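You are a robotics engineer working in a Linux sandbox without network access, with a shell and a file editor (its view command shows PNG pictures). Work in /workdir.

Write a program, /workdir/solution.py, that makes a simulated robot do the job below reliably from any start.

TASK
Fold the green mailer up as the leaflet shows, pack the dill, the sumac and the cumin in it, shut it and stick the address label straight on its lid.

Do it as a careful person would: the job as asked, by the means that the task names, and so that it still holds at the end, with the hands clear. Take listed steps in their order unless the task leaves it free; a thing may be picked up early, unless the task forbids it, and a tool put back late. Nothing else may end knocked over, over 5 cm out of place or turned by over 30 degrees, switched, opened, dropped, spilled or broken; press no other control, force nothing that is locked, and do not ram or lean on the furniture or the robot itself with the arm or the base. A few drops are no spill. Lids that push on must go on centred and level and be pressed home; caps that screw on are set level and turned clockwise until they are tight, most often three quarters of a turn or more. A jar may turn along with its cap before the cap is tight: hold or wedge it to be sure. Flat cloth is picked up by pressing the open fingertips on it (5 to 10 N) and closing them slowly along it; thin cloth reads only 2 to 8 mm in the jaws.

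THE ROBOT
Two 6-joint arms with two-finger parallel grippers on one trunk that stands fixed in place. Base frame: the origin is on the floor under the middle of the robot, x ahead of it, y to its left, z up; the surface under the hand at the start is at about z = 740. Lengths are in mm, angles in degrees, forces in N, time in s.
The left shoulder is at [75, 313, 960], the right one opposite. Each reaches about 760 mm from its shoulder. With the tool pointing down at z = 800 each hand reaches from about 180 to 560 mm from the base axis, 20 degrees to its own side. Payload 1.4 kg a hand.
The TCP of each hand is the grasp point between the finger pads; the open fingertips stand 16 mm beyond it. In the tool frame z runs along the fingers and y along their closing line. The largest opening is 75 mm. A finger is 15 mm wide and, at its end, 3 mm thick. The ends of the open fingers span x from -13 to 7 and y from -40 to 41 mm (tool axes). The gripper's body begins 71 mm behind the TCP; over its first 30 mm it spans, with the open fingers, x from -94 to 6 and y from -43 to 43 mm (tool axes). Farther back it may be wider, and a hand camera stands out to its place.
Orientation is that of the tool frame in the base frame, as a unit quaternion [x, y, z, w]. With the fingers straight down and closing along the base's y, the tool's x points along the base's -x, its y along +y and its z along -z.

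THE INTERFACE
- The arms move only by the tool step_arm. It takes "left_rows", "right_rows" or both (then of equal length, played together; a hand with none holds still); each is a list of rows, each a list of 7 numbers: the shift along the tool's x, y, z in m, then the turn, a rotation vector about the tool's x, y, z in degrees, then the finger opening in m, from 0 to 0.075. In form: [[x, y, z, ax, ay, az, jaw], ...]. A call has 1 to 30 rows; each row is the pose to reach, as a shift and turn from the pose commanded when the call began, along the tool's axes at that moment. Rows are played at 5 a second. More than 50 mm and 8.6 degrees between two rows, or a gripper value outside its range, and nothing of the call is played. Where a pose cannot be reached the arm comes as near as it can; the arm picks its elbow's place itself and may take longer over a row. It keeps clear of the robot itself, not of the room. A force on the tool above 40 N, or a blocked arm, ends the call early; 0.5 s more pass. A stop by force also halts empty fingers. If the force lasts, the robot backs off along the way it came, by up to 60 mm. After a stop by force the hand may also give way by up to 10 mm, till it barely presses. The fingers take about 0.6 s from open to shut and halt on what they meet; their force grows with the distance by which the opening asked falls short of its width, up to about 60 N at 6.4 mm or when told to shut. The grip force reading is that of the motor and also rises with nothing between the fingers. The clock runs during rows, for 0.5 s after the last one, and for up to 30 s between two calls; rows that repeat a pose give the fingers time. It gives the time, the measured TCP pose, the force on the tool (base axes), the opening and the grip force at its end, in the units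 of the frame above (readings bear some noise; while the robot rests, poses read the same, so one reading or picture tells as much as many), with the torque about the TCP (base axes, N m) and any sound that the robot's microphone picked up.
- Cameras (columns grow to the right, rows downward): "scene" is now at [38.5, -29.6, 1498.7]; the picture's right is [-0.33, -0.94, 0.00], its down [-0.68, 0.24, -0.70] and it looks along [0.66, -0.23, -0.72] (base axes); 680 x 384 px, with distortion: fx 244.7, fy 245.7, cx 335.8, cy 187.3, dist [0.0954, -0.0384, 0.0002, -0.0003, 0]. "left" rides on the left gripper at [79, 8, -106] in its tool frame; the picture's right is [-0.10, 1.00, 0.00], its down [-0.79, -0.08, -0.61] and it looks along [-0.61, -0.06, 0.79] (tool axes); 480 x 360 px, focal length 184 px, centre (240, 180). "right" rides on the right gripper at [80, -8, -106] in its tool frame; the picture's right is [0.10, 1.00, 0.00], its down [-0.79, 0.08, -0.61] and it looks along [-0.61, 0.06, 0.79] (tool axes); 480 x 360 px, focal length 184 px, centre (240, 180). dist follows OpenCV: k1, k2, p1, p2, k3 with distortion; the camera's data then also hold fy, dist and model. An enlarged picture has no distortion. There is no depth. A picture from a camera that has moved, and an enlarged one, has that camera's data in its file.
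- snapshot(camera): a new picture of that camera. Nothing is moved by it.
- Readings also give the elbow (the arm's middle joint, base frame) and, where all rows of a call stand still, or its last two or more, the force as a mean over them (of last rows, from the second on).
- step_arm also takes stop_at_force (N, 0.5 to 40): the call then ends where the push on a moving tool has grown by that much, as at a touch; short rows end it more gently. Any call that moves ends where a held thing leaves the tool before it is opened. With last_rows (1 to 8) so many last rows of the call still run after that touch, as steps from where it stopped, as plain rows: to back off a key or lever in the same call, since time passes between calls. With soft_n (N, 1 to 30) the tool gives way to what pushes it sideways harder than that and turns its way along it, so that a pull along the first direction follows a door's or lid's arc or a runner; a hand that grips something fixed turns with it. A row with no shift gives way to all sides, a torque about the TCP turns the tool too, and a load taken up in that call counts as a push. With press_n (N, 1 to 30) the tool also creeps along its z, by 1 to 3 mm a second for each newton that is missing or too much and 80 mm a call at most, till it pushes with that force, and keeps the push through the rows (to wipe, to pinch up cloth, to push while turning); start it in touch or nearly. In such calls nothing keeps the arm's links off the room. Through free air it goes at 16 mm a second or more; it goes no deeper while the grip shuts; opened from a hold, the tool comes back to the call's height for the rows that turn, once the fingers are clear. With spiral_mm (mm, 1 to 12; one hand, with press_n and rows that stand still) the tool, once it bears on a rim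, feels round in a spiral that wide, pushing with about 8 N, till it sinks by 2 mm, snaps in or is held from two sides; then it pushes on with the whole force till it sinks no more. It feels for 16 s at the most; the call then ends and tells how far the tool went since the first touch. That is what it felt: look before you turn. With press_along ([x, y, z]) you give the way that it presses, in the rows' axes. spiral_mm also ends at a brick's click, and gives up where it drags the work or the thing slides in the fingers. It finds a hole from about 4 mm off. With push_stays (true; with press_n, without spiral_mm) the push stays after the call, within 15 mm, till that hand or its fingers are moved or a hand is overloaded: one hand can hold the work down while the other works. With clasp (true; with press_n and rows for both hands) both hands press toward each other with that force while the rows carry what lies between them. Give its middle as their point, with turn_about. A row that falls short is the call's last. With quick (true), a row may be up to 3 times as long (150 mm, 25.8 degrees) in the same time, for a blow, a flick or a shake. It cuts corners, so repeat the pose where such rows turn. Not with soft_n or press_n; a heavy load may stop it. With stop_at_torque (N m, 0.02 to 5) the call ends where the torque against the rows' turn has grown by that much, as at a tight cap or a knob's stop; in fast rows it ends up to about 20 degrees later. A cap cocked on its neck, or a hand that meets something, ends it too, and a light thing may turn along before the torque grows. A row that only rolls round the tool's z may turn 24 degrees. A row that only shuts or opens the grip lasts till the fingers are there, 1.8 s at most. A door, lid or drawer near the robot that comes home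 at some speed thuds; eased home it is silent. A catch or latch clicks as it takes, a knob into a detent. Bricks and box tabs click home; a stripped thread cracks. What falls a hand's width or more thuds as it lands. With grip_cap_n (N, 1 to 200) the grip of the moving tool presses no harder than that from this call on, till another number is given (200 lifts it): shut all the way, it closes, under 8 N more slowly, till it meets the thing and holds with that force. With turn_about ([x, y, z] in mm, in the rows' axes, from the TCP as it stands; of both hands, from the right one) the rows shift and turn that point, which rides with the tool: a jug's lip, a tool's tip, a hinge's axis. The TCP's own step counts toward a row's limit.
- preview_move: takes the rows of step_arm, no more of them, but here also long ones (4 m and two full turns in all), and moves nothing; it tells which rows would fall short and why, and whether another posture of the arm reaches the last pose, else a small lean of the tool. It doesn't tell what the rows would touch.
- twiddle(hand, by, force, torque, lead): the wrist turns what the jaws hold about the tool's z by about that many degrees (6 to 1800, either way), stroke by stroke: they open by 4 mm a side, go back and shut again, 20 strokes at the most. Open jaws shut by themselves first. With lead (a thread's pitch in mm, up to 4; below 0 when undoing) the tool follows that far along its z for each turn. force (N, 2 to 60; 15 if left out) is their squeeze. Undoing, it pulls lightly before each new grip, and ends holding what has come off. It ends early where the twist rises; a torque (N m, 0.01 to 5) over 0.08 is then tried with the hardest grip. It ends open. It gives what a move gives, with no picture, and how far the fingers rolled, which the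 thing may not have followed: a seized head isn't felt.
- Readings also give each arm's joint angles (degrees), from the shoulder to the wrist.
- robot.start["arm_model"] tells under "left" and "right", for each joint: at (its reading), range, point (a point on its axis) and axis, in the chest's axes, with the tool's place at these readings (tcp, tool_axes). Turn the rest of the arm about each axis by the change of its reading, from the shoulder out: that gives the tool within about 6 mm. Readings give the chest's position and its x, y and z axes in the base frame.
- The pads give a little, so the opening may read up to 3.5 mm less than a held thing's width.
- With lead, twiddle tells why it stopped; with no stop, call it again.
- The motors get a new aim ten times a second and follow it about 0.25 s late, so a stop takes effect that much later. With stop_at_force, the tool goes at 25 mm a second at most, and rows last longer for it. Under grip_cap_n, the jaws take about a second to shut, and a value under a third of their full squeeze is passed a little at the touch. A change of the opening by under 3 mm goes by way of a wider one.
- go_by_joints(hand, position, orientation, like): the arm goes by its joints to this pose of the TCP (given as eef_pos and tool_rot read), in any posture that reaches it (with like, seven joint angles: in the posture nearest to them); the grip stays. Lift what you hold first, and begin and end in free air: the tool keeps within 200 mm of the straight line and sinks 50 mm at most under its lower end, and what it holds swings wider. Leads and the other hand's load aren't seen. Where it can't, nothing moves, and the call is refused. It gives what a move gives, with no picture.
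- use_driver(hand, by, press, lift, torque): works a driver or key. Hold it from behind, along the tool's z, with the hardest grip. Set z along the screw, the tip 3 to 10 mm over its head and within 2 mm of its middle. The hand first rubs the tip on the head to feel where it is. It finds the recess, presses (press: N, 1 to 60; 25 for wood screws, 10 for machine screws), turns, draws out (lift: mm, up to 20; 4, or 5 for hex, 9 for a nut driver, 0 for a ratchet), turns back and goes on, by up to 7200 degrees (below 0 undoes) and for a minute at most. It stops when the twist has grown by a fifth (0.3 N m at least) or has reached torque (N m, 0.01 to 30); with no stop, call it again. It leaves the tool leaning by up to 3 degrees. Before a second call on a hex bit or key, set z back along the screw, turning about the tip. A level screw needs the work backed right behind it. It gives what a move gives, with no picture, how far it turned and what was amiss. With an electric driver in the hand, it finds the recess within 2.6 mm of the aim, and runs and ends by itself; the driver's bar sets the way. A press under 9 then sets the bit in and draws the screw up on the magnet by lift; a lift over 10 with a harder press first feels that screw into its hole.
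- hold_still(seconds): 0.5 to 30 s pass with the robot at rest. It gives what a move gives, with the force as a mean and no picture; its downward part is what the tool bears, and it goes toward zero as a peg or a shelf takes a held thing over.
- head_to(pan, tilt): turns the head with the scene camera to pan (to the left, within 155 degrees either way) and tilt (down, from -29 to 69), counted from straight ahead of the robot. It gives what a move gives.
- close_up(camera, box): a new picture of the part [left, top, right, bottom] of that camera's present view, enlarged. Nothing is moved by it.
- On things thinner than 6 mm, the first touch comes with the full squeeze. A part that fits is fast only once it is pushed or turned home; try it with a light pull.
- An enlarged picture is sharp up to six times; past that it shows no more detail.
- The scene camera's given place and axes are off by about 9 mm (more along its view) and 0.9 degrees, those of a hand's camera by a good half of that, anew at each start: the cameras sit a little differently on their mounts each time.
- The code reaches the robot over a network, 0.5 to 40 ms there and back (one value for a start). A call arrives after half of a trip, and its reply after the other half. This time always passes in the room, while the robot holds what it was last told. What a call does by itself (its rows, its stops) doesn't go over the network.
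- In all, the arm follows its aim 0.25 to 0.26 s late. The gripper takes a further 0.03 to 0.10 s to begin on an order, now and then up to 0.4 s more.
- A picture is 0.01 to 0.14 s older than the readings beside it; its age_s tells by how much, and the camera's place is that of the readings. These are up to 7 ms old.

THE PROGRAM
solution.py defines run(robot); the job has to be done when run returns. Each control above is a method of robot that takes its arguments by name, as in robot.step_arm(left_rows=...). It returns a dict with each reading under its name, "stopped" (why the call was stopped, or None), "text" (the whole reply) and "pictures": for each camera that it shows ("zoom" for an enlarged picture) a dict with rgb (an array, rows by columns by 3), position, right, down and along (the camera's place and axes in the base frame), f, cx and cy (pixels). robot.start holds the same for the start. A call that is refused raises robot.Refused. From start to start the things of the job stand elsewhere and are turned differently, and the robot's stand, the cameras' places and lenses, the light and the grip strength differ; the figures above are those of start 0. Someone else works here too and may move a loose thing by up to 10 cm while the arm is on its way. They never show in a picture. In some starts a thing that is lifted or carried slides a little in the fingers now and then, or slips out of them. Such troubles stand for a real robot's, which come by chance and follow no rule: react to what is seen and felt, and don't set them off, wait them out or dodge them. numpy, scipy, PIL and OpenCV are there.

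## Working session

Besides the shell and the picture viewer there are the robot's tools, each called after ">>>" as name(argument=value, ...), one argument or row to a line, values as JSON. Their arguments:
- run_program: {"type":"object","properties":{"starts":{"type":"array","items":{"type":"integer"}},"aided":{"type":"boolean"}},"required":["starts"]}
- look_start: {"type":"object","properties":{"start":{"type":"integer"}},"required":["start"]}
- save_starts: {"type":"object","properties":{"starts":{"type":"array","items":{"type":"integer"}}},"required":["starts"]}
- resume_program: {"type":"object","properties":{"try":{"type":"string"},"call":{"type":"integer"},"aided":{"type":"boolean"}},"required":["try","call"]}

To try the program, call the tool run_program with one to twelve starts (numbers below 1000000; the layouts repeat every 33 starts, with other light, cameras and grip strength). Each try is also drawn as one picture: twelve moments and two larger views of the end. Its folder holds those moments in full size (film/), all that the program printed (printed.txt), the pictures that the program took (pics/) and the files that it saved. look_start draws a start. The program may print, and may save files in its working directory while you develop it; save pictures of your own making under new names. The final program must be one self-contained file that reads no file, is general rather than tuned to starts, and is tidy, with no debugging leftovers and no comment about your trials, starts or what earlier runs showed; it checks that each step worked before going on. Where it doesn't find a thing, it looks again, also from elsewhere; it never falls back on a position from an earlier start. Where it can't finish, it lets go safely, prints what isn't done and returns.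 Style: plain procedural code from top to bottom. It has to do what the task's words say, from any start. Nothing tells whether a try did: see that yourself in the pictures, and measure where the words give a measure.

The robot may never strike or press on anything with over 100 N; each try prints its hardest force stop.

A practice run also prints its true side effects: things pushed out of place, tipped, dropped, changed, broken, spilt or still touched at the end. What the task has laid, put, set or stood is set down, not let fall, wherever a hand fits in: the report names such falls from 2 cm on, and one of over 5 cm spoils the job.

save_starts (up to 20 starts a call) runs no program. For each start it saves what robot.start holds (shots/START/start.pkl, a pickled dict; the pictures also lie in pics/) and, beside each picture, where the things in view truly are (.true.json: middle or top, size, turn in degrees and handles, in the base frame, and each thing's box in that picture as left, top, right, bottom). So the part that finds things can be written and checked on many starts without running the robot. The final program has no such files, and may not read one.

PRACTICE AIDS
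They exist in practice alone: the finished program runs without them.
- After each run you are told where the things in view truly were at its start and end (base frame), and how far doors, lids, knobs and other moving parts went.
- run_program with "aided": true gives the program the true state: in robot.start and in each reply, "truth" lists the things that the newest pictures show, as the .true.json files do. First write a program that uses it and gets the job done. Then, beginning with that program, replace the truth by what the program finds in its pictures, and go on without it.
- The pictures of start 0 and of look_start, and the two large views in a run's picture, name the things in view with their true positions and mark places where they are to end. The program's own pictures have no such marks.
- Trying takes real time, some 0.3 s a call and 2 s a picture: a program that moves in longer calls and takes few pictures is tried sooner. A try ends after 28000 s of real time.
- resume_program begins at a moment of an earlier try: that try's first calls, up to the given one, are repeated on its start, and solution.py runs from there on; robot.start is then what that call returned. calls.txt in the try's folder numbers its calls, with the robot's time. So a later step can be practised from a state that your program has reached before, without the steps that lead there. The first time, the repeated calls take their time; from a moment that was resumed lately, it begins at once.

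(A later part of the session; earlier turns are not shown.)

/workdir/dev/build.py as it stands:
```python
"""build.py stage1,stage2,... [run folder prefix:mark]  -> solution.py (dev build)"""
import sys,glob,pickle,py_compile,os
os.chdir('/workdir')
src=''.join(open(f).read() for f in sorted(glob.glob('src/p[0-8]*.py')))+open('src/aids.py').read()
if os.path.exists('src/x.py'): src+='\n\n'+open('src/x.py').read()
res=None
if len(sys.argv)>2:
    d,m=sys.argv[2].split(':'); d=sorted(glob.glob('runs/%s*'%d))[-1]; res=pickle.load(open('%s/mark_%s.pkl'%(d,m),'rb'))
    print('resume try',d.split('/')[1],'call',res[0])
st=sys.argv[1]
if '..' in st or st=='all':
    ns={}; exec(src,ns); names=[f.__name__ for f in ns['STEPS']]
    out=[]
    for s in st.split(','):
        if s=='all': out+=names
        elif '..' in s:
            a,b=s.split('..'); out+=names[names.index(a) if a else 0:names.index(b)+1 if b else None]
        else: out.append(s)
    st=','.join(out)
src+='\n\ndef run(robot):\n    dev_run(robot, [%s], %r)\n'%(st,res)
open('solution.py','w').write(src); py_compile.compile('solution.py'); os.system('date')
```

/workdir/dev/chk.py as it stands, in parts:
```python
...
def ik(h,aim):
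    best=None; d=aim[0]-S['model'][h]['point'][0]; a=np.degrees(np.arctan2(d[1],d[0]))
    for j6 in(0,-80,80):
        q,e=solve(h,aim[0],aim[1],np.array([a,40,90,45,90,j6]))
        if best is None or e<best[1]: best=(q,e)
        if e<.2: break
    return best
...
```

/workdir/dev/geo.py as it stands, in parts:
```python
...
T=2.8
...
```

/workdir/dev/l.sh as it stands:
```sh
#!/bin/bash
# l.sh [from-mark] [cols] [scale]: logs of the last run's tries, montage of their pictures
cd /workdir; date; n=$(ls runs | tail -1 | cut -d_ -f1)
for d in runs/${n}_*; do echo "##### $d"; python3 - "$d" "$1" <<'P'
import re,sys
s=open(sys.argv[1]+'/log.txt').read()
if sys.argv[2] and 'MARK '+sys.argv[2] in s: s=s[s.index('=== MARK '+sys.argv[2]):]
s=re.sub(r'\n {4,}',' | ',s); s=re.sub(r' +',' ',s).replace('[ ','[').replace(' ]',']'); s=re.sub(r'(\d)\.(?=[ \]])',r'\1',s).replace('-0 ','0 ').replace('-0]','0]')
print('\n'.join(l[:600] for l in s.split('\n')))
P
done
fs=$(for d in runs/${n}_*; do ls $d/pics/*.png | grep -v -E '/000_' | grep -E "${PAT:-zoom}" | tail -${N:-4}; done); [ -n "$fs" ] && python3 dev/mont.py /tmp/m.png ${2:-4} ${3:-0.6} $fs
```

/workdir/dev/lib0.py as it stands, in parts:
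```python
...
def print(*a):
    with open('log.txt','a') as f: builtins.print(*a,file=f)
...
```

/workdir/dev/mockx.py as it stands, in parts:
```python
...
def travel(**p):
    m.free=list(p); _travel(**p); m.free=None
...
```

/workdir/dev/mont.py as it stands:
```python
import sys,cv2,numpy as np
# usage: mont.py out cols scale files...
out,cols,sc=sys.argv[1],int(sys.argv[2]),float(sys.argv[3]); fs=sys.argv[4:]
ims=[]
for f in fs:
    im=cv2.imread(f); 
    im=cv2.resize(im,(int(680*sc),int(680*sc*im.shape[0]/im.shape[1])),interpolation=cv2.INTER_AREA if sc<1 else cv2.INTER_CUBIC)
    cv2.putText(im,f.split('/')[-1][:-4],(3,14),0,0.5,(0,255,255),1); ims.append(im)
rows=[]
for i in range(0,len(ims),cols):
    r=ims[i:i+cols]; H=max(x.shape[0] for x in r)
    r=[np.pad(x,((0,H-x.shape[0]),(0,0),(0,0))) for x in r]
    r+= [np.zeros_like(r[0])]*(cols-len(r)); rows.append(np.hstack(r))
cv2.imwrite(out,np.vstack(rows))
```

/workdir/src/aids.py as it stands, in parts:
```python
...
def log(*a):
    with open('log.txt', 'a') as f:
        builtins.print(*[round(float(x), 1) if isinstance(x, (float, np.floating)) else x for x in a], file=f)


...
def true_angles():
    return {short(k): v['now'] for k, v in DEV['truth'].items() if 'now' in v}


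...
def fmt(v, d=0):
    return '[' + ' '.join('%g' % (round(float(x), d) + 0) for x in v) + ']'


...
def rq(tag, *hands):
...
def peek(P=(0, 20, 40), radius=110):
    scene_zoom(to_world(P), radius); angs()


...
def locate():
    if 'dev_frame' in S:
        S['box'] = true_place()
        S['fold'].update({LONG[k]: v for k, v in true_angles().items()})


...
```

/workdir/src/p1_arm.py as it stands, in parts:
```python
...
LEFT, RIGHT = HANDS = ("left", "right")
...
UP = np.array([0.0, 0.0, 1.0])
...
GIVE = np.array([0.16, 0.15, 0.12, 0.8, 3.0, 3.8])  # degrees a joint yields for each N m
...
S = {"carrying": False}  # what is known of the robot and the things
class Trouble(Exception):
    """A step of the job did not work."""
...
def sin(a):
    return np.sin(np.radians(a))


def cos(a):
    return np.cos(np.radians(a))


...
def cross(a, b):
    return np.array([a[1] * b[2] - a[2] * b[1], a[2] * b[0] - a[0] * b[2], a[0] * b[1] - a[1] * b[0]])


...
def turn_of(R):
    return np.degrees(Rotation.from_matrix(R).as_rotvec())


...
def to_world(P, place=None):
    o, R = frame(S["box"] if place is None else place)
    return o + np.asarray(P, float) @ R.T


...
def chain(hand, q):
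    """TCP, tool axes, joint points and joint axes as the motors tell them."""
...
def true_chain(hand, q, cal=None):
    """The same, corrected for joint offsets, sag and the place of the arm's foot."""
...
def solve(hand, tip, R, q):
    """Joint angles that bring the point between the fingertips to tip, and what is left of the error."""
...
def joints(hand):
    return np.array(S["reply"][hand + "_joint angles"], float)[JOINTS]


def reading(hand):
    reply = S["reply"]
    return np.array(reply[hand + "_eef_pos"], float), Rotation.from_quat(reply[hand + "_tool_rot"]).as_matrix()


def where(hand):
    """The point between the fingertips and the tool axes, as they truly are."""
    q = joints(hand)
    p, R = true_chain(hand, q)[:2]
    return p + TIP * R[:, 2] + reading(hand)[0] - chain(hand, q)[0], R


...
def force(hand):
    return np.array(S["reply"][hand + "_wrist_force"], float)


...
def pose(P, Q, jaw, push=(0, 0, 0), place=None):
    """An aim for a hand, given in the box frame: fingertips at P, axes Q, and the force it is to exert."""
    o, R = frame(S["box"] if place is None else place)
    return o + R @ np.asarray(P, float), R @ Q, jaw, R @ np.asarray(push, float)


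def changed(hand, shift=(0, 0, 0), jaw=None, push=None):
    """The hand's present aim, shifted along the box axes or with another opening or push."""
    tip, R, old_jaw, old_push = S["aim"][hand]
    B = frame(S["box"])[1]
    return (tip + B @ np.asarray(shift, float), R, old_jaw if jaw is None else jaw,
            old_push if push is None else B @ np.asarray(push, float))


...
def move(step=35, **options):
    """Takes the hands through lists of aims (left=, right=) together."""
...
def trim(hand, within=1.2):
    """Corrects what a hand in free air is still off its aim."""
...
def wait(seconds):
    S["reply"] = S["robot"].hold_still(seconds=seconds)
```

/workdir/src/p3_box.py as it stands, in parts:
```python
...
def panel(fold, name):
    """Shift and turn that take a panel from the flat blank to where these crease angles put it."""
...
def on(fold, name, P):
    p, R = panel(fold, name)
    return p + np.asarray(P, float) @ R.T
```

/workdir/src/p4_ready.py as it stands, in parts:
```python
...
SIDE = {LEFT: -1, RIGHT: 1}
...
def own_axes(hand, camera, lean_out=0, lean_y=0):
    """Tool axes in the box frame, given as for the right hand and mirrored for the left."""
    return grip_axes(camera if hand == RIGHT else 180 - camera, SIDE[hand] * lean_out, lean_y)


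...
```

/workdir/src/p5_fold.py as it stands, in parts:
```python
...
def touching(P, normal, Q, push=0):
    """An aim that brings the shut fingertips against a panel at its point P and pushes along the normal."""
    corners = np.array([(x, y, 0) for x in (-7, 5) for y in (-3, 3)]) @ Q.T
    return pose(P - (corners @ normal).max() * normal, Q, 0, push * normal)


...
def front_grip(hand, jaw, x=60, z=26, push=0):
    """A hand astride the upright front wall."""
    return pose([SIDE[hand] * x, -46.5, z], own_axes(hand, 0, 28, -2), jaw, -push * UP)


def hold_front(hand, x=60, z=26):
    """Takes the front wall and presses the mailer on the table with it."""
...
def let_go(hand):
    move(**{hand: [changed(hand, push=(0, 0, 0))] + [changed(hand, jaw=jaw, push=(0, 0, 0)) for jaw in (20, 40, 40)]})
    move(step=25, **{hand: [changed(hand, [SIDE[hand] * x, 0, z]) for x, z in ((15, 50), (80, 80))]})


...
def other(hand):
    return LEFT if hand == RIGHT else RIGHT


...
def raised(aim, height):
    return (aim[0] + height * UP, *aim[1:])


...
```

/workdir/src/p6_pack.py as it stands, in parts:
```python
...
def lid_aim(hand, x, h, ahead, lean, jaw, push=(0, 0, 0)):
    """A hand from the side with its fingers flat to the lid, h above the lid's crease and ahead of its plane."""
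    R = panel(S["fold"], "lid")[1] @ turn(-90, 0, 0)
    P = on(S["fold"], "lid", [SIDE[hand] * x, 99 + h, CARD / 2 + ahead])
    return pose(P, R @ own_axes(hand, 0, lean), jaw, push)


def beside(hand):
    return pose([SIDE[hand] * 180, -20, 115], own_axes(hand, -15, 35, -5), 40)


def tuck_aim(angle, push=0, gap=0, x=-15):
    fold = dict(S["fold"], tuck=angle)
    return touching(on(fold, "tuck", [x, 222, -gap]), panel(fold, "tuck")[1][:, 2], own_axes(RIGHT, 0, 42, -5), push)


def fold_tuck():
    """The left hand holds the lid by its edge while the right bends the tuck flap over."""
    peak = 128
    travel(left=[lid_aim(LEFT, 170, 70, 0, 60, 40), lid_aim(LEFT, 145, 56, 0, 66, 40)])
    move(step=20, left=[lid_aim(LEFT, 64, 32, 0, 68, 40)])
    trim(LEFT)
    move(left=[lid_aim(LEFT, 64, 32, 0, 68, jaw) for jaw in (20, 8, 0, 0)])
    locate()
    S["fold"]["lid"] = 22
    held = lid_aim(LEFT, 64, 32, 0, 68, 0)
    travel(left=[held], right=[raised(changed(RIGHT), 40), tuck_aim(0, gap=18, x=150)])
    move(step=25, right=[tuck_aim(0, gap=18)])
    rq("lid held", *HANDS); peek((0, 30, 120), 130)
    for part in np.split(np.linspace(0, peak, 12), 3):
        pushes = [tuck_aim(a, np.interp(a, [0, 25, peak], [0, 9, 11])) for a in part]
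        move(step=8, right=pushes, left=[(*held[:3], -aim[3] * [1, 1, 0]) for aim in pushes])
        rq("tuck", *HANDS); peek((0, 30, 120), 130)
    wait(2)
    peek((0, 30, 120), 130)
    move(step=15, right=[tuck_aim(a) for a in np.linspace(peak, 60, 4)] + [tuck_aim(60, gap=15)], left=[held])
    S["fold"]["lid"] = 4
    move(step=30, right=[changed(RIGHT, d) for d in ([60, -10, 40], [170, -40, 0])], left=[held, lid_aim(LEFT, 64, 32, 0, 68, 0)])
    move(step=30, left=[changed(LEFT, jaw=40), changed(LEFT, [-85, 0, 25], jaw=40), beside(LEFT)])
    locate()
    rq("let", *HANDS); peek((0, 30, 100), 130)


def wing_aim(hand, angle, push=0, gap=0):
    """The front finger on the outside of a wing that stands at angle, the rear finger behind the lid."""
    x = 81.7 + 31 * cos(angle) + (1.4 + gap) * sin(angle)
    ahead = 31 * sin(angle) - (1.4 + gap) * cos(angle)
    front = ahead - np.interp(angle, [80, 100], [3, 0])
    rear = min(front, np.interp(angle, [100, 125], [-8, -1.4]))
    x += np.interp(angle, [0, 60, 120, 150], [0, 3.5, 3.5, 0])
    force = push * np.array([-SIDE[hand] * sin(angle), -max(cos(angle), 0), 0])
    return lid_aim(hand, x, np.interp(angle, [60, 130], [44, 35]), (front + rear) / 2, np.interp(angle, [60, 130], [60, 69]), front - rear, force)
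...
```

```bash
cd /workdir; dev/l.sh "" 2 0.9 | cut -c1-260; ls runs/046_start27/pics | grep zoom.png | tail -30 | tr '\n' ' '; python3 dev/mont.py /tmp/m.png 4 0.55 $(ls runs/046_start27/pics/*zoom.png | tail -28 | head -16)
```

```text
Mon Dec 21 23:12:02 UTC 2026
##### runs/046_start27
#236 t399 tin L[-419 226 14] e[0 5 1] F[1 -3 3] op41.2 g39 | riw=100 rwt=80 row=90 rfe=89 rbe=89 liw=97 lwt=82 lfe=89 low=89 lbe=89 bw=84 fw=87 box[399 30 -86]
#242 t409 set L[49 3 11] e[1 0 0] F[-1 0 5] op41.2 g39
#250 t421 tin L[-396 144 12] e[1 2 -1] F[0 0 2] op40.9 g39
#254 t430 set L[3 5 12] e[3 2 1] F[0 1 2] op40.9 g39
#264 t443 tin L[-375 60 13] e[1 0 0] F[0 -3 2] op41.2 g39
#269 t452 set L[-45 4 11] e[3 1 1] F[0 0 2] op41.2 g39 | box[396 30 -86]
{'dill': array([44.6, 6.9, 3]), 'sumac': array([-0.6, 6.1, 3]), 'cumin': array([-46.7, 6.3, 3])}
=== MARK pack 273 t456
#281 t469 lid held L[-63 42 88] e[1 -1 4] F[0 2 -1] op2.2 g58 R[-18 41 183] e[-3 1 5] F[1 -2 0] | bw=90 lid=13 box[404 28 -85] off[1 7 1] z2 tilt2 | off[1 7 1] z2 tilt2
#283 t471 tuck L[-64 45 88] e[0 2 4] F[0 -5 -2] op2.2 g58 R[-21 14 170] e[-6 9 4] F[-2 7 2] r[2 1 0] | bw=91 tuck=8 box[407 28 -86] off[2 10 0] z2 tilt2 | off[2 10 0] z2 tilt2
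#285 t473 tuck L[-64 43 87] e[0 0 2] F[-2 0 -2] op2.2 g58 R[-22 18 151] e[-7 25 11] F[1 3 8] r[6 2 -1] | lid=16 tuck=16 off[1 8 0] | off[1 8 0]
#287 t474 tuck L[-63 40 85] e[1 -3 1] F[1 -1 -3] op2.2 g58 R[-18 32 128] e[-3 29 13] F[2 -1 6] r[7 1 -1] | tuck=26 box[402 28 -86] off[1 5 0] | off[1 5 0] | off[1 5 0]
#293 t484 let L[-175 -26 119] e[4 2 4] F[-1 3 -1] op40.2 g0 R[155 -58 169] e[0 -4 2] F[0 2 -1] | lid=-1 tuck=11 box[408 31 -85]
=== MARK fold_tuck 294 t484
#300 t492 hold L[-27 -50 31] e[-3 0 -2] F[1 1 8] op2.7 g58 | lid=2 box[412 33 -84]
#303 t495 behind L[-27 -50 31] e[-3 0 -2] F[0 0 9] op2.7 g58 R[113 62 100] e[0 1 1] F[0 5 -2]
#304 t496 wing L[-27 -50 31] e[-3 0 -2] F[-1 -1 8] op2.7 g58 R[110 45 99] e[-2 3 1] F[2 5 -1] op17.9 g0 | rwg=11
#306 t498 wing L[-27 -50 31] e[-3 0 -2] F[-1 -2 9] op2.7 g58 R[96 43 102] e[-3 8 6] F[4 6 1] r[3 0 1] op32.9 g0 | fw=90 rwg=20 z3 tilt4 | z3 tilt4
#308 t500 wing L[-27 -51 31] e[-3 0 -2] F[-2 -2 11] op2.7 g58 R[74 48 99] e[-3 17 8] F[4 0 3] r[7 1 1] op35.4 g0 | rwg=14 z4 tilt5 | z4 tilt5
#310 t501 wing L[-27 -51 31] e[-3 -1 -2] F[-2 -2 10] op2.7 g58 R[57 46 94] e[0 10 6] F[4 -1 3] r[4 0 0] op18.7 g0 | lid=11 rwg=20 off[-1 -2 1] z4 tilt4 | off[-1 -2 1] z4 tilt4 | off[-1 -2 1] z4 tilt4
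#317 t512 let L[-112 -49 111] e[-5 -4 -2] F[2 2 0] op39.4 g0 R[178 -21 116] e[0 -6 1] F[0 3 -1] op40.6 g0 | lid=4 rwg=8 box[407 30 -84]
=== MARK right_wing 318 t512
#323 t519 hold R[26 -49 31] e[0 -1 -2] F[2 -2 7] op2.7 g58 | fw=87
#327 t524 behind L[-113 61 100] e[0 1 0] F[0 6 -2] R[26 -49 31] e[0 -1 -2] F[1 -1 7] op2.7 g58
#328 t525 wing L[-110 42 97] e[1 1 -1] F[-2 5 -1] op18.0 g0 R[26 -49 31] e[0 -1 -2] F[1 -2 7] op2.7 g58 | lwg=11
#330 t527 wing L[-98 39 97] e[1 6 1] F[-5 4 2] r[3 -1 1] op32.8 g0 R[26 -49 31] e[0 -1 -2] F[2 -2 7] op2.7 g58 | fw=90 lwg=31 z2 tilt2 | z2 tilt2
#332 t528 wing L[-76 47 96] e[1 17 6] F[-3 1 3] r[7 -1 1] op35.0 g0 R[27 -50 31] e[1 -2 -2] F[2 -3 10] op2.7 g58 | fw=91 lwg=16 z4 tilt4 | z4 tilt4
#334 t530 wing L[-59 46 89] e[-2 12 1] F[-6 0 2] r[5 0 2] op19.2 g0 R[27 -51 31] e[2 -2 -2] F[3 -2 10] op2.7 g58 | lwg=21 lid=12 off[2 -2 0] z3 tilt3 | off[2 -2 0] z3 tilt3 | off[2 -2 0] z3 tilt3
#341 t541 let L[-178 -19 112] e[0 -7 -3] F[0 0 -1] op40.0 g0 R[109 -49 111] e[2 -4 -2] F[-1 4 -1] op39.6 g0 | lwg=15 lid=4 box[404 32 -84]
=== MARK left_wing 342 t541
#348 t551 ready L[-106 1 45] e[-13 1 -15] F[0 -1 2] r[1 4 3] R[-3 7 118] e[-1 -1 0] F[-3 6 0] op73.1 g0 | lwg=10 box[409 30 -87]
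#350 t552 lid L[-107 1 44] e[-14 0 -16] F[-1 -1 1] r[1 4 3] R[-4 -20 107] e[-4 -4 3] F[-2 4 3] op73.2 g0 | lid=15 tuck=13 box[398 31 -89] off[-2 -11 -2] | off[-2 -11 -2]
#352 t554 lid L[-108 -1 42] e[-15 -1 -17] F[-1 0 1] r[1 5 3] R[-6 -29 93] e[-4 8 12] F[3 -2 14] r[3 0 0] op73.2 g1 | lwg=5 lid=26 tuck=17 off[-2 -11 -2] | off[-2 -11 -2]
#354 t556 tucked L[-109 -1 41] e[-16 -1 -18] F[0 0 1] r[0 5 3] R[-4 -15 94] e[-3 2 7] F[1 -6 12] op30.5 g7 | lid=34 tuck=7 off[-2 -12 -3] | off[-2 -11 -3]
#356 t558 in L[-110 -1 41] e[-16 -1 -19] F[-2 0 1] r[0 5 3] R[-8 -18 81] e[-7 7 10] F[1 -6 18] r[3 1 1] op33.2 g34 | liw=92 lwt=88 lwg=1 lid=48 tuck=-13 box[401 32 -93] off[-2 -8 -6] | off[-2 -8 -6]
#359 t564 home L[-110 -1 41] e[-17 -1 -19] F[-1 -1 1] r[0 5 3] R[-12 -31 56] e[-11 19 13] F[1 -1 11] r[5 2 -1] op73.6 g2 | lwg=-11 lid=59 tuck=2 box[394 32 -93] off[-2 -15 -6] | off[-2 -15 -6]
#361 t566 off L[-110 -1 41] e[-17 -2 -19] F[-1 -1 1] r[0 5 3] R[169 -82 135] e[0 -2 2] F[-2 2 0] op73.2 g0 | rwt=88 lwg=-2 lid=32 rwg=-2 box[385 27 -94] off[3 -24 -7] | off[3 -24 -7]
#363 t570 free L[-212 -28 127] e[0 -4 -2] F[1 0 -3] R[166 -36 134] e[1 -4 2] F[-2 2 0] op73.2 g0 | riw=91 box[385 20 -95]
{'riw': 90.7, 'rwt': 88.5, 'row': 89.5, 'rfe': 89.4, 'rbe': 89.4, 'liw': 91.0, 'lwt': 88.2, 'lfe': 89.4, 'low': 89.5, 'lbe': 89.4, 'bw': 91.4, 'fw': 91.1, 'lwg': -2.4, 'lid': 31.5, 'rwg': -1.5, 'tuck': 1.8}
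=== MARK shut 364 t570

273_zoom.png 288_zoom.png 300_zoom.png 315_zoom.png 325_zoom.png 327_zoom.png 329_zoom.png 331_zoom.png 333_zoom.png 338_zoom.png 349_zoom.png 351_zoom.png 353_zoom.png 355_zoom.png 357_zoom.png 363_zoom.png 374_zoom.png 376_zoom.png 378_zoom.png 380_zoom.png 382_zoom.png 388_zoom.png 395_zoom.png 397_zoom.png 399_zoom.png 401_zoom.png 403_zoom.png 406_zoom.png 409_zoom.png 411_zoom.png 
```

View /tmp/m.png

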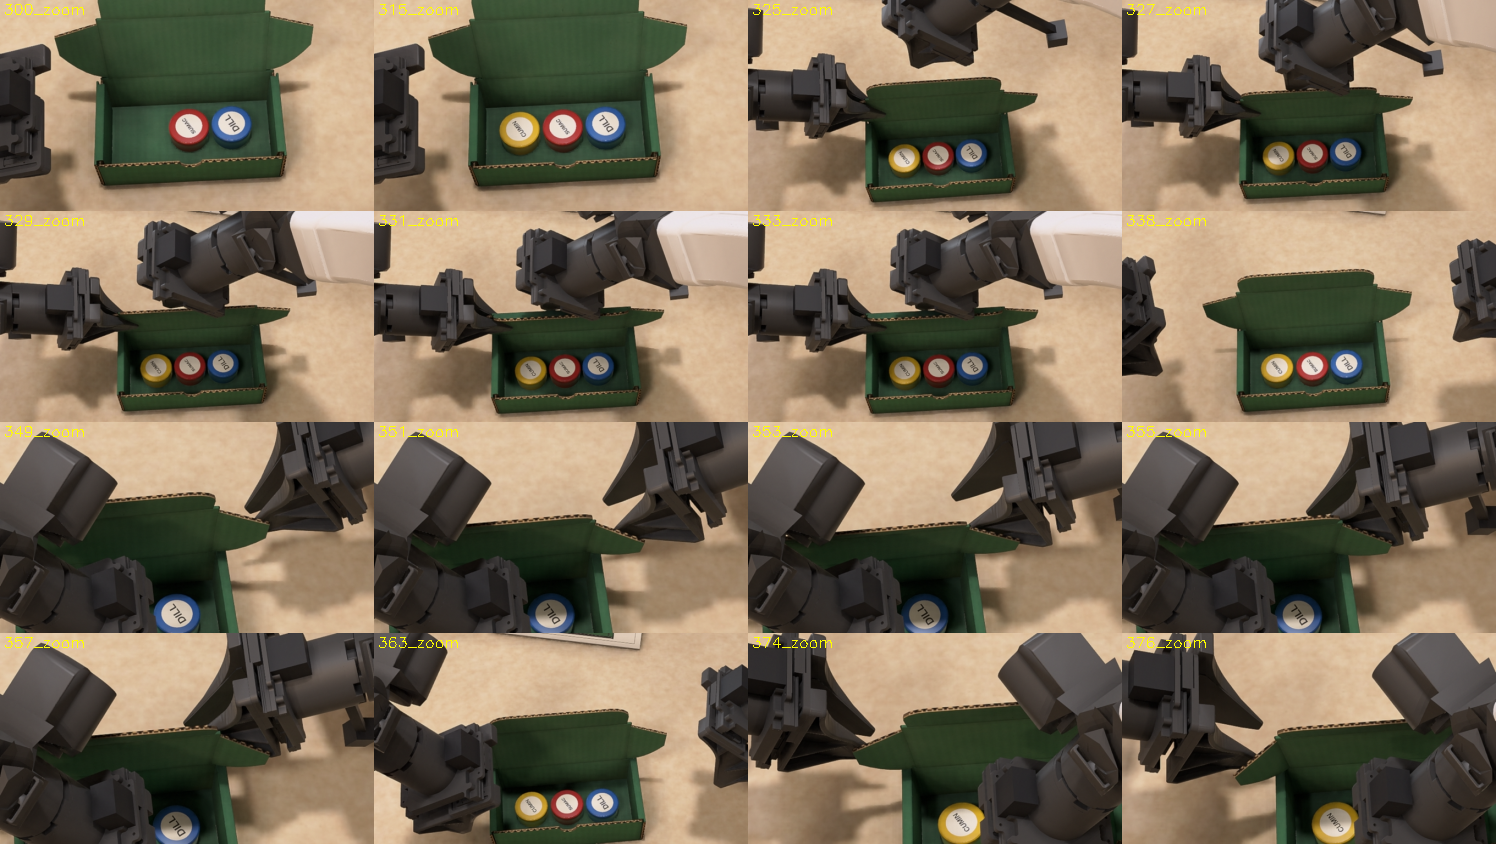

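```bash
cd /workdir; python3 - <<'E'
s=open('src/p6_pack.py').read()
a=s.index('def tuck_aim'); b=s.index('STEPS =')
s=s[:a]+'''def tuck_aim(angle, push=0, gap=0, x=-15):
    fold = dict(S["fold"], tuck=angle)
    return touching(on(fold, "tuck", [x, 225, -gap]), panel(fold, "tuck")[1][:, 2], own_axes(RIGHT, 0, 42, -5), push)


def bend(hand, aim_at, peak, push, braced):
    """Pushes a flap round its crease bit by bit, as hard as it takes. A braced other hand pushes back as hard."""
    holder, angles, reached = other(hand), np.arange(0, peak + 30, 2), 0
    held, (p0, R0) = S["aim"][holder], where(holder)
    path = np.array([aim_at(angle)[0] for angle in angles])
    for _ in range(20):
        p, R = where(holder)
        goal = min(reached + 20, peak + 6)
        aim, load = aim_at(goal), aim_at(reached + 6, push)[3]
        paths = {hand: [(p + R @ R0.T @ (aim[0] - p0), *aim[1:3], load)] * 2}
        if braced:
            paths[holder] = [(*held[:3], held[3] - load * [1, 1, 0])]
        move(step=8, **paths)
        p, R = where(holder)
        reached = angles[np.linalg.norm(path - p0 - R0 @ R.T @ (where(hand)[0] - p), axis=1).argmin()]
        rq("bend %d %.1f" % (reached, push), *HANDS); peek((0, 30, 110), 130)
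        if reached >= peak - 2:
            return push
        push = np.clip(push + 0.16 * (goal - reached - 4), 0, 20)
    raise Trouble("a flap would not bend")


def fold_tuck():
    """The left hand holds the lid by its edge while the right bends the tuck flap over."""
    peak = 126
    travel(left=[lid_aim(LEFT, 170, 70, 0, 60, 40), lid_aim(LEFT, 145, 56, 0, 66, 40)])
    move(step=20, left=[lid_aim(LEFT, 64, 32, 0, 68, 40)])
    trim(LEFT)
    move(left=[lid_aim(LEFT, 64, 32, 0, 68, jaw) for jaw in (20, 8, 0, 0)])
    locate()
    rest = dict(S["fold"])
    S["fold"].update(back=90, lid=10)
    held = lid_aim(LEFT, 64, 32, 0, 68, 0, -4 * UP)
    move(step=45, left=[held], right=[raised(changed(RIGHT), 40), tuck_aim(0, gap=18, x=150)])
    move(step=25, right=[tuck_aim(0, gap=18), tuck_aim(0, gap=5)])
    rq("lid held", *HANDS); peek((0, 30, 120), 130)
    bend(RIGHT, tuck_aim, peak, 7, True)
    wait(2)
    peek((0, 30, 120), 130)
    move(step=15, right=[tuck_aim(a) for a in np.linspace(peak, 60, 4)] + [tuck_aim(60, gap=15)], left=[held])
    S["fold"] = rest
    move(step=30, right=[changed(RIGHT, d) for d in ([60, -10, 40], [170, -40, 0])], left=[held, lid_aim(LEFT, 64, 32, 0, 68, 0)])
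    move(step=30, left=[changed(LEFT, jaw=40), changed(LEFT, [-85, 0, 25], jaw=40), beside(LEFT)])
    locate()
    rq("let", *HANDS); peek((0, 30, 100), 130)


def wing_aim(hand, angle, push=0, gap=0, spread=0):
    """The front finger on the outside of a wing that stands at angle; spread puts the rear finger behind the lid."""
    x = 81.7 + 35 * cos(angle) + (1.4 + gap) * sin(angle) + np.interp(angle, [0, 60, 120, 150], [0, 3.5, 3.5, 0])
    front = 35 * sin(angle) - (1.4 + gap) * cos(angle) - np.interp(angle, [80, 100], [3, 0])
    front += np.interp(angle, [0, 15, 55, 105], [0, 11, 11, 0])
    jaw = spread * (front - np.interp(angle, [100, 125], [-8, -1.4]))
    load = push * np.array([-SIDE[hand] * sin(angle), -max(cos(angle), 0), 0])
    return lid_aim(hand, x, np.interp(angle, [60, 130], [46, 35]), front - jaw / 2, np.interp(angle, [60, 130], [60, 69]), jaw, load)


def fold_wing(hand):
    holder, peak = other(hand), 148
    hold_front(holder, 25, 33)
    behind = wing_aim(hand, 0, gap=14)
    out = to_world([SIDE[hand] * 45, 0, 0]) - to_world([0, 0, 0])
    travel(**{hand: [lid_aim(hand, 175, 60, 60, 55, 0), (behind[0] + out, *behind[1:]), behind]})
    trim(hand)
    rq("behind", *HANDS)
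    push = bend(hand, lambda angle, push=0: wing_aim(hand, angle, push), 72, 4, False)
    for part in np.split(np.linspace(76, peak, 9), 3):
        move(step=8, **{hand: [wing_aim(hand, a, np.interp(a, [100, 140], [push, 2]), spread=1) for a in part]})
        rq("wing", *HANDS); peek((SIDE[hand] * 60, 40, 100), 90)
    wait(3)
    peek((SIDE[hand] * 60, 40, 100), 90)
    move(step=20, **{hand: [wing_aim(hand, a, spread=1) for a in (120, 95, 75)]})
    move(step=30, **{hand: [changed(hand, [SIDE[hand] * 60, 0, 10]), beside(hand)]})
    let_go(holder)
    locate()
    rq("let", *HANDS); peek((0, 50, 100), 130)


def right_wing():
    fold_wing(RIGHT)


def left_wing():
    fold_wing(LEFT)


def shut_aim(angle, tuck, load=0, gap=0):
    """The right hand's rear finger on the lid, which stands at angle, and its front finger on the tuck flap."""
    fold = {"back": max(S["fold"]["back"], min(90, 80 + angle / 2)), "lid": angle, "tuck": tuck or 0}
    Q = own_axes(RIGHT, 0, 20, -np.interp(angle, [0, 20, 45], [-8, 5, 17]))
    rear, back = on(fold, "lid", [-10, 99 + np.interp(angle, [20, 50], [62, 52]), -gap]), Q[:, 1] * np.sign(Q[1, 1])
    jaw = 73
    if tuck:
        root, way = on(fold, "tuck", [-10, 188, 0]), panel(fold, "tuck")[1][:, 1]
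        jaw = (rear - root - way * ((rear - root) @ Q[:, 2]) / (way @ Q[:, 2])) @ back
    return pose(rear - back * jaw / 2, Q, jaw, load * panel(fold, "lid")[1][:, 2])


def press_roll(hand, z=55.5, push=0):
    Q = own_axes(hand, 0, 66, 0)
    return pose(np.array([SIDE[hand] * 90, -8, z]) - 5 * Q[:, 0], Q, 50, -push * UP)


def shut():
    """The left hand holds the mailer down while the right lowers the lid and steers the tuck flap in."""
    start = S["fold"]["lid"]
    travel(left=[beside(LEFT), press_roll(LEFT, 68)],
           right=[(lambda a: (a[0] + [0, -110, 60], *a[1:]))(shut_aim(start, 0, gap=8)), raised(shut_aim(start, 0, gap=8), 60)])
    trim(LEFT)
    move(step=4, left=[press_roll(LEFT), press_roll(LEFT, push=14)])
    move(step=15, right=[shut_aim(start, 0, gap=8)])
    locate()
    rq("ready", *HANDS); peek((0, 20, 80), 130)
    for part in np.split(np.linspace(start, 50, 8), 2):
        move(step=8, right=[shut_aim(a, 0, np.interp(a, [start, start + 15], [0, 6])) for a in part])
        rq("lid", *HANDS); peek((0, 0, 70), 110)
    move(right=[shut_aim(50, t, 6) for t in (70, 85, 100, 115, 115)])
    rq("tucked", *HANDS); peek((0, 0, 70), 110)
    move(step=4, right=[shut_aim(a, 115, 6) for a in (56, 62, 68)])
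    rq("in", *HANDS); peek((0, 0, 70), 110)
    move(step=5, right=[shut_aim(a, 0, 6) for a in (68, 68, 78, 86, 92)])
    wait(2)
    rq("home", *HANDS); peek((0, 0, 70), 110)
    move(step=20, right=[changed(RIGHT, d, push=(0, 0, 0)) for d in ([0, 0, 50], [170, -30, 90])])
    rq("off", *HANDS); peek((0, 0, 70), 110)
    move(step=20, left=[press_roll(LEFT), changed(LEFT, [-30, 0, 40], push=(0, 0, 0)), beside(LEFT)])
    locate()
    rq("free", *HANDS); peek((0, 0, 60), 110); log(true_angles())


'''+s[b:]
open('src/p6_pack.py','w').write(s)
s=open('src/p5_fold.py').read()
s=s.replace('own_axes(hand, 0, 28, -2), jaw, -push * UP)','own_axes(hand, 0, 28, 1 if "left top" in S["fold"] and S["fold"]["left top"] > 45 else -2), jaw, -push * UP)')
open('src/p5_fold.py','w').write(s)
E
python3 dev/build.py all; python3 dev/mock2.py 27 | grep -v 'wrist wrist' | tail -7;  python3 dev/build.py fold_tuck..shut 046_start27:pack
```

```text
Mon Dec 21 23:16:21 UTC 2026
call 201 hands (10.6, 'Lcam', 'table') row 0
call 202 hands (10.6, 'Lcam', 'table') row 0
call 203 hands (10.6, 'Lcam', 'table') row 0
call 204 hands (10.6, 'Lcam', 'table') row 0
call 205 hands (10.6, 'Lcam', 'table') row 0
  -- shut 205 466
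calls 205 clock 466
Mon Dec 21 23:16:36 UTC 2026
resume try 046_start27 call 273
```

>>> resume_program(
  try="046_start27",
  call=273,
  aided=true,
)

```text
start 27: the program ran to its end; ended at 491 s after 49 calls; force stops 0; side effects: parcel lid is still touched; parcel flap is still touched; parcel left dust is still touched; picture: runs/047_start27/film.png
truly, at the start (base frame, mm): green mailer middle [412.0, 40.0, 741.0], turned -95.0 degrees; dill middle [583.0, 469.0, 759.0], turned 109.0 degrees; green mailer inside top [416.0, 40.0, 743.0], turned -95.0 degrees; sumac middle [503.0, 441.0, 759.0], turned 109.0 degrees; cumin middle [422.0, 414.0, 759.0], turned 109.0 degrees; address label middle [474.0, -328.0, 815.0], turned -94.0 degrees; label feeder middle [521.0, -331.0, 777.0], turned -94.0 degrees; green mailer right inner wall middle [397.0, -138.0, 741.0], turned to 0.0 degrees (shut 90.0, open 0.0); green mailer right wall top middle [399.0, -109.0, 741.0], turned to -0.0 degrees (shut 90.0, open 0.0); white parcel board middle [503.0, 441.0, 744.0], turned 109.0 degrees; green mailer right outer wall middle [402.0, -79.0, 741.0], turned to -0.0 degrees (shut 90.0, open 0.0); green mailer right front ear middle [332.0, -63.0, 741.0], turned to -0.0 degrees (shut 90.0, open 0.0); green mailer right back ear middle [474.0, -75.0, 741.0], turned to 0.0 degrees (shut 90.0, open 0.0)
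truly, at the end (base frame, mm): green mailer middle [390.0, 36.0, 741.0], turned -87.0 degrees; dill middle [397.0, -7.0, 754.0], turned 33.0 degrees; green mailer inside top [394.0, 36.0, 743.0], turned -87.0 degrees; sumac middle [394.0, 36.0, 754.0], turned 34.0 degrees; cumin middle [393.0, 82.0, 754.0], turned 34.0 degrees; address label middle [474.0, -328.0, 815.0], turned -94.0 degrees; green mailer tuck flap middle [406.0, 37.0, 902.0], turned to 15.7 degrees (shut 90.0, open 0.0); green mailer left lid wing middle [421.0, 139.0, 838.0], turned to 0.2 degrees (shut 90.0, open 0.0); green mailer left wall top middle [385.0, 126.0, 795.0], turned to 82.3 degrees (shut 90.0, open 0.0); green mailer left inner wall middle [386.0, 122.0, 770.0], turned to 96.8 degrees (shut 90.0, open 0.0); green mailer left outer wall middle [385.0, 129.0, 768.0], turned to 89.5 degrees (shut 90.0, open 0.0); green mailer lid middle [427.0, 38.0, 838.0], turned to 13.4 degrees (shut 90.0, open 0.0); green mailer left front ear middle [357.0, 124.0, 768.0], turned to 89.3 degrees (shut 90.0, open 0.0); green mailer back wall middle [437.0, 38.0, 768.0], turned to 89.7 degrees (shut 90.0, open 0.0); green mailer front wall middle [342.0, 33.0, 768.0], turned to 85.8 degrees (shut 90.0, open 0.0); green mailer right lid wing middle [432.0, -63.0, 838.0], turned to 0.0 degrees (shut 90.0, open 0.0)
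truly, parts that move: green mailer right inner wall turns from 90 (shut) to 0 (open) degrees: 0 at the start, 0 to 98.7 on the way, 98.7 at the end; green mailer right wall top turns from 90 (shut) to 0 (open) degrees: -0 at the start, -0 to 80.4 on the way, 80.4 at the end; green mailer right outer wall turns from 90 (shut) to 0 (open) degrees: -0 at the start, -0 to 89.5 on the way, 89.5 at the end; green mailer right front ear turns from 90 (shut) to 0 (open) degrees: -0 at the start, -0 to -0 on the way, -0 at the end; green mailer right back ear turns from 90 (shut) to 0 (open) degrees: 0 at the start, 0 to 0 on the way, 0 at the end; green mailer left lid wing turns from 90 (shut) to 0 (open) degrees: 0.1 at the start, 0.1 to 0.2 on the way, 0.2 at the end; green mailer left wall top turns from 90 (shut) to 0 (open) degrees: 82.3 at the start, 82.3 to 82.3 on the way, 82.3 at the end; green mailer left outer wall turns from 90 (shut) to 0 (open) degrees: 89.4 at the start, 89.4 to 89.5 on the way, 89.5 at the end
```

```bash
cd /workdir; N=6 dev/l.sh "" 3 0.7 | cut -c1-230
```

```text
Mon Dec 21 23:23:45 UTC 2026
##### runs/047_start27
#280 t470 lid held L[-65 37 83] e[-1 -4 -2] F[-2 0 4] op2.2 g58 R[-19 34 182] e[-4 0 2] F[-2 6 0] | riw=99 rwt=80 row=90 rfe=89 rbe=89 liw=97 lwt=82 lfe=89 low=90 lbe=89 bw=87 fw=86 lid=12 box[393 31 -85] off[0 -6 1] | off[0 -6 1]
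#282 t471 bend 20 7.0 L[-67 40 83] e[-3 -1 -2] F[-2 -4 1] op2.2 g58 R[-18 17 179] e[-3 -1 2] F[-1 8 0] | tuck=8 box[396 31 -86] off[-1 -3 0] | off[-1 -3 0]
#284 t473 bend 24 6.4 L[-66 40 83] e[-2 -1 -2] F[-2 -5 -1] op2.2 g58 R[-22 14 174] e[-6 7 6] F[0 7 4] r[2 1 0] | bw=89 tuck=10 off[-1 -2 0] | off[-1 -2 0]
#286 t474 bend 26 8.3 L[-66 41 83] e[-2 0 -2] F[-2 -4 1] op2.2 g58 R[-23 13 173] e[-7 9 7] F[-1 7 4] r[3 2 0] | off[-1 -2 0] | off[-1 -2 0]
#288 t475 bend 30 10.5 L[-66 41 84] e[-2 0 -2] F[-2 -2 -2] r[2 0 0] op2.2 g58 R[-23 12 172] e[-8 9 7] F[1 7 4] r[3 2 0] | off[-1 -2 0] | off[-1 -2 0]
#290 t476 bend 30 12.4 L[-67 41 83] e[-3 0 -2] F[-1 -7 -1] r[2 0 0] op2.2 g58 R[-24 12 170] e[-9 10 7] F[1 7 6] r[3 2 0] | off[-1 -2 0] | off[-1 -2 0]
#292 t477 bend 34 15.0 L[-67 41 83] e[-3 0 -2] F[-1 -4 -4] r[3 0 0] op2.2 g58 R[-25 11 168] e[-9 9 5] F[3 4 4] r[3 2 0] | lid=13 tuck=12
#294 t478 bend 36 16.9 L[-67 42 83] e[-3 1 -3] F[-1 -9 -2] r[3 0 0] op2.2 g58 R[-26 11 165] e[-10 10 5] F[1 9 5] r[3 2 0] | tuck=14
#296 t479 bend 38 19.2 L[-67 42 83] e[-3 1 -3] F[-1 -5 -4] r[3 0 0] op2.2 g58 R[-26 10 164] e[-10 11 5] F[3 7 8] r[3 2 0]
#298 t480 bend 40 20.0 L[-67 42 83] e[-3 1 -3] F[-2 -6 -2] r[3 0 0] op2.2 g58 R[-27 10 162] e[-11 12 5] F[1 7 7] r[4 2 0]
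#300 t481 bend 40 20.0 L[-67 42 83] e[-3 1 -3] F[-2 -6 0] r[3 0 0] op2.2 g58 R[-27 10 162] e[-11 12 6] F[1 6 8] r[4 2 0]
#302 t482 bend 40 20.0 L[-67 42 83] e[-3 1 -3] F[-2 -7 -1] r[3 0 0] op2.2 g58 R[-27 10 162] e[-11 12 6] F[1 6 7] r[4 2 0]
#304 t483 bend 40 20.0 L[-67 42 82] e[-3 1 -3] F[-2 -5 1] r[3 0 0] op2.2 g58 R[-27 11 161] e[-11 13 6] F[1 6 8] r[4 2 0] | tuck=16
#306 t484 bend 40 20.0 L[-67 42 82] e[-3 1 -3] F[-1 -6 0] r[3 0 0] op2.2 g58 R[-27 11 161] e[-11 13 6] F[1 7 7] r[4 2 0]
#308 t485 bend 40 20.0 L[-67 42 82] e[-3 1 -3] F[-2 -6 0] r[3 0 0] op2.2 g58 R[-27 11 161] e[-11 12 6] F[2 6 8] r[4 2 0]
#310 t486 bend 40 20.0 L[-67 42 82] e[-3 1 -3] F[-2 -6 0] r[3 0 0] op2.2 g59 R[-27 11 161] e[-11 13 6] F[1 6 7] r[4 2 0]
#312 t487 bend 40 20.0 L[-67 42 82] e[-3 1 -3] F[-2 -6 1] r[3 0 0] op2.2 g58 R[-27 11 161] e[-11 13 6] F[1 6 7] r[4 2 0]
#314 t488 bend 40 20.0 L[-67 42 82] e[-3 1 -3] F[-1 -6 1] r[3 0 0] op2.2 g58 R[-27 11 161] e[-11 13 6] F[1 6 7] r[4 2 0]
#316 t489 bend 40 20.0 L[-67 42 82] e[-3 1 -3] F[-2 -6 0] r[3 0 0] op2.2 g58 R[-27 11 161] e[-11 13 6] F[1 6 8] r[4 2 0]
#318 t490 bend 40 20.0 L[-67 42 82] e[-3 1 -3] F[-2 -6 0] r[3 0 0] op2.2 g57 R[-27 11 161] e[-11 13 6] F[1 5 7] r[4 2 0]
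#320 t491 bend 40 20.0 L[-67 42 82] e[-3 1 -3] F[-2 -6 0] r[3 0 0] op2.2 g58 R[-27 11 161] e[-11 13 6] F[1 6 7] r[4 2 0]
TROUBLE a flap would not bend
```

View /tmp/m.png

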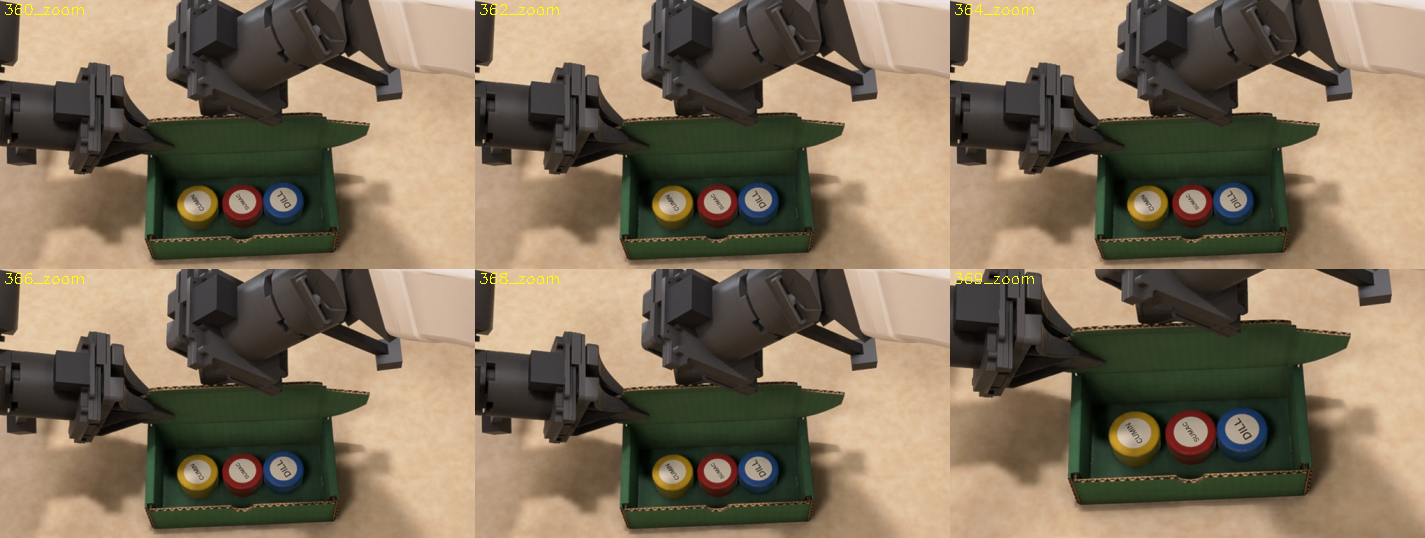

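```bash
cd /workdir; tail -30 runs/047_start27/calls.txt | cut -c1-250 | head -12; ls runs/047_start27 | head -20; cat > /tmp/a.py <<'E'
exec(open('/workdir/dev/chk.py').read())
S['box']=np.array([396,33,-86.]); S['fold']={'back':90,'lid':10}
for h,a in ((RIGHT,tuck_aim(46,20)),(LEFT,lid_aim(LEFT,64,32,0,68,0,[0,12,-4]))):
    q,e=ik(h,a); _,_,P,A=true_chain(h,q); J=np.cross(A,a[0]-P); tau=J@a[3]/1000
    print(h,q,'tau',tau,'deg',tau*GIVE,'tip shift',J.T@np.radians(tau*GIVE))
E
python3 /tmp/a.py
```

```text
293 476.6 s close_up
294 477.6 s step_arm
295 477.6 s close_up
296 478.6 s step_arm
297 478.6 s close_up
298 479.6 s step_arm
299 479.7 s close_up
300 480.6 s step_arm
301 480.7 s close_up
302 481.7 s step_arm
303 481.7 s close_up
304 482.7 s step_arm
calls.txt
film
film.png
log.txt
pics
printed.txt
solution.py
right [ 38.1  26.   91.7  31.1  59.5 -47.2] tau [ 3.6  8.1  8.4  3.8 -0.5  0.5] deg [ 0.6  1.2  1.   3.  -1.4  2.1] tip shift [-22.8  -5.1 -20. ]
left [  8.2  28.8 127.  -10.5  26.8 -62.5] tau [-2.7 -0.1 -3.3 -1.6  1.8 -0.5] deg [-0.4 -0.  -0.4 -1.3  5.3 -1.9] tip shift [18.2 11.5 -6.8]
```

```bash
cd /workdir; cat > src/x.py <<'E'
def jl(hand):
    q=joints(hand); p,R,P,A=chain(hand,q); ps,Rs=S['sent'][hand]
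    qc=q.copy()
    for _ in range(20):
        p1,R1,P1,A1=chain(hand,qc); J=np.vstack([np.cross(A1,p1-P1).T,A1.T]); qc=qc+np.degrees(np.linalg.solve(J,np.r_[ps-reading(hand)[0]+p-p1,np.radians(turn_of(Rs@R1.T))]))
    tau=np.cross(A,p-P)@force(hand)/1000+A@np.array(S['reply'][hand+'_torque'])
    log('   ',hand,'dq',fmt(qc-q,1),'tau',fmt(-tau,2),'F',fmt(force(hand),1),'T',fmt(S['reply'][hand+'_torque'],2))

def bend(hand, aim_at, peak, push, braced):
    for push in (0,5,10,15,20,26):
        a=aim_at(12); move(step=8, right=[(*a[:3],aim_at(0,push)[3])]*2, left=[(*S['aim'][LEFT][:3],-4*UP-aim_at(0,min(push,12))[3]*[1,1,0])])
        rq('ff%d'%push,*HANDS); jl(RIGHT); jl(LEFT); peek((0, 30, 110), 130)
    raise Trouble('end')
E
python3 dev/build.py fold_tuck 046_start27:pack
```

```text
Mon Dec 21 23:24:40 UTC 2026
resume try 046_start27 call 273
```

>>> resume_program(
  try="046_start27",
  call=273,
  aided=true,
)

```text
start 27: the program ran to its end; ended at 476 s after 21 calls; force stops 0; side effects: parcel lid is still touched; parcel left dust is still touched; picture: runs/048_start27/film.png
truly, at the start (base frame, mm): green mailer middle [412.0, 40.0, 741.0], turned -95.0 degrees; dill middle [583.0, 469.0, 759.0], turned 109.0 degrees; green mailer inside top [416.0, 40.0, 743.0], turned -95.0 degrees; sumac middle [503.0, 441.0, 759.0], turned 109.0 degrees; cumin middle [422.0, 414.0, 759.0], turned 109.0 degrees; address label middle [474.0, -328.0, 815.0], turned -94.0 degrees; label feeder middle [521.0, -331.0, 777.0], turned -94.0 degrees; green mailer right inner wall middle [397.0, -138.0, 741.0], turned to 0.0 degrees (shut 90.0, open 0.0); green mailer right wall top middle [399.0, -109.0, 741.0], turned to -0.0 degrees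 (shut 90.0, open 0.0); white parcel board middle [503.0, 441.0, 744.0], turned 109.0 degrees; green mailer right outer wall middle [402.0, -79.0, 741.0], turned to -0.0 degrees (shut 90.0, open 0.0); green mailer right front ear middle [332.0, -63.0, 741.0], turned to -0.0 degrees (shut 90.0, open 0.0); green mailer right back ear middle [474.0, -75.0, 741.0], turned to 0.0 degrees (shut 90.0, open 0.0)
truly, at the end (base frame, mm): green mailer middle [398.0, 37.0, 742.0], turned -86.0 degrees; dill middle [405.0, -6.0, 754.0], turned 34.0 degrees; green mailer inside top [402.0, 38.0, 744.0], turned -86.0 degrees; sumac middle [401.0, 37.0, 755.0], turned 35.0 degrees; cumin middle [400.0, 84.0, 755.0], turned 35.0 degrees; address label middle [474.0, -328.0, 815.0], turned -94.0 degrees; green mailer left lid wing middle [427.0, 140.0, 840.0], turned to 0.1 degrees (shut 90.0, open 0.0); green mailer tuck flap middle [409.0, 37.0, 901.0], turned to 23.0 degrees (shut 90.0, open 0.0); green mailer left wall top middle [392.0, 127.0, 797.0], turned to 82.3 degrees (shut 90.0, open 0.0); green mailer left inner wall middle [392.0, 123.0, 771.0], turned to 96.8 degrees (shut 90.0, open 0.0); green mailer left outer wall middle [391.0, 130.0, 770.0], turned to 89.5 degrees (shut 90.0, open 0.0); green mailer lid middle [434.0, 39.0, 839.0], turned to 13.9 degrees (shut 90.0, open 0.0); green mailer left front ear middle [363.0, 125.0, 769.0], turned to 89.3 degrees (shut 90.0, open 0.0); green mailer back wall middle [444.0, 40.0, 769.0], turned to 89.7 degrees (shut 90.0, open 0.0); green mailer front wall middle [349.0, 34.0, 768.0], turned to 85.9 degrees (shut 90.0, open 0.0); green mailer right lid wing middle [440.0, -62.0, 838.0], turned to 0.0 degrees (shut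 90.0, open 0.0)
truly, parts that move: green mailer right inner wall turns from 90 (shut) to 0 (open) degrees: 0 at the start, 0 to 98.7 on the way, 98.7 at the end; green mailer right wall top turns from 90 (shut) to 0 (open) degrees: -0 at the start, -0 to 80.4 on the way, 80.4 at the end; green mailer right outer wall turns from 90 (shut) to 0 (open) degrees: -0 at the start, -0 to -0 on the way, -0 at the end; green mailer right front ear turns from 90 (shut) to 0 (open) degrees: -0 at the start, -0 to -0 on the way, -0 at the end; green mailer right back ear turns from 90 (shut) to 0 (open) degrees: 0 at the start, 0 to 0 on the way, 0 at the end; green mailer left wall top turns from 90 (shut) to 0 (open) degrees: 82.3 at the start, 82.3 to 82.3 on the way, 82.3 at the end; green mailer left outer wall turns from 90 (shut) to 0 (open) degrees: 89.4 at the start, 89.4 to 89.5 on the way, 89.5 at the end; green mailer left lid wing turns from 90 (shut) to 0 (open) degrees: 0.1 at the start, 0.1 to 0.1 on the way, 0.1 at the end
```

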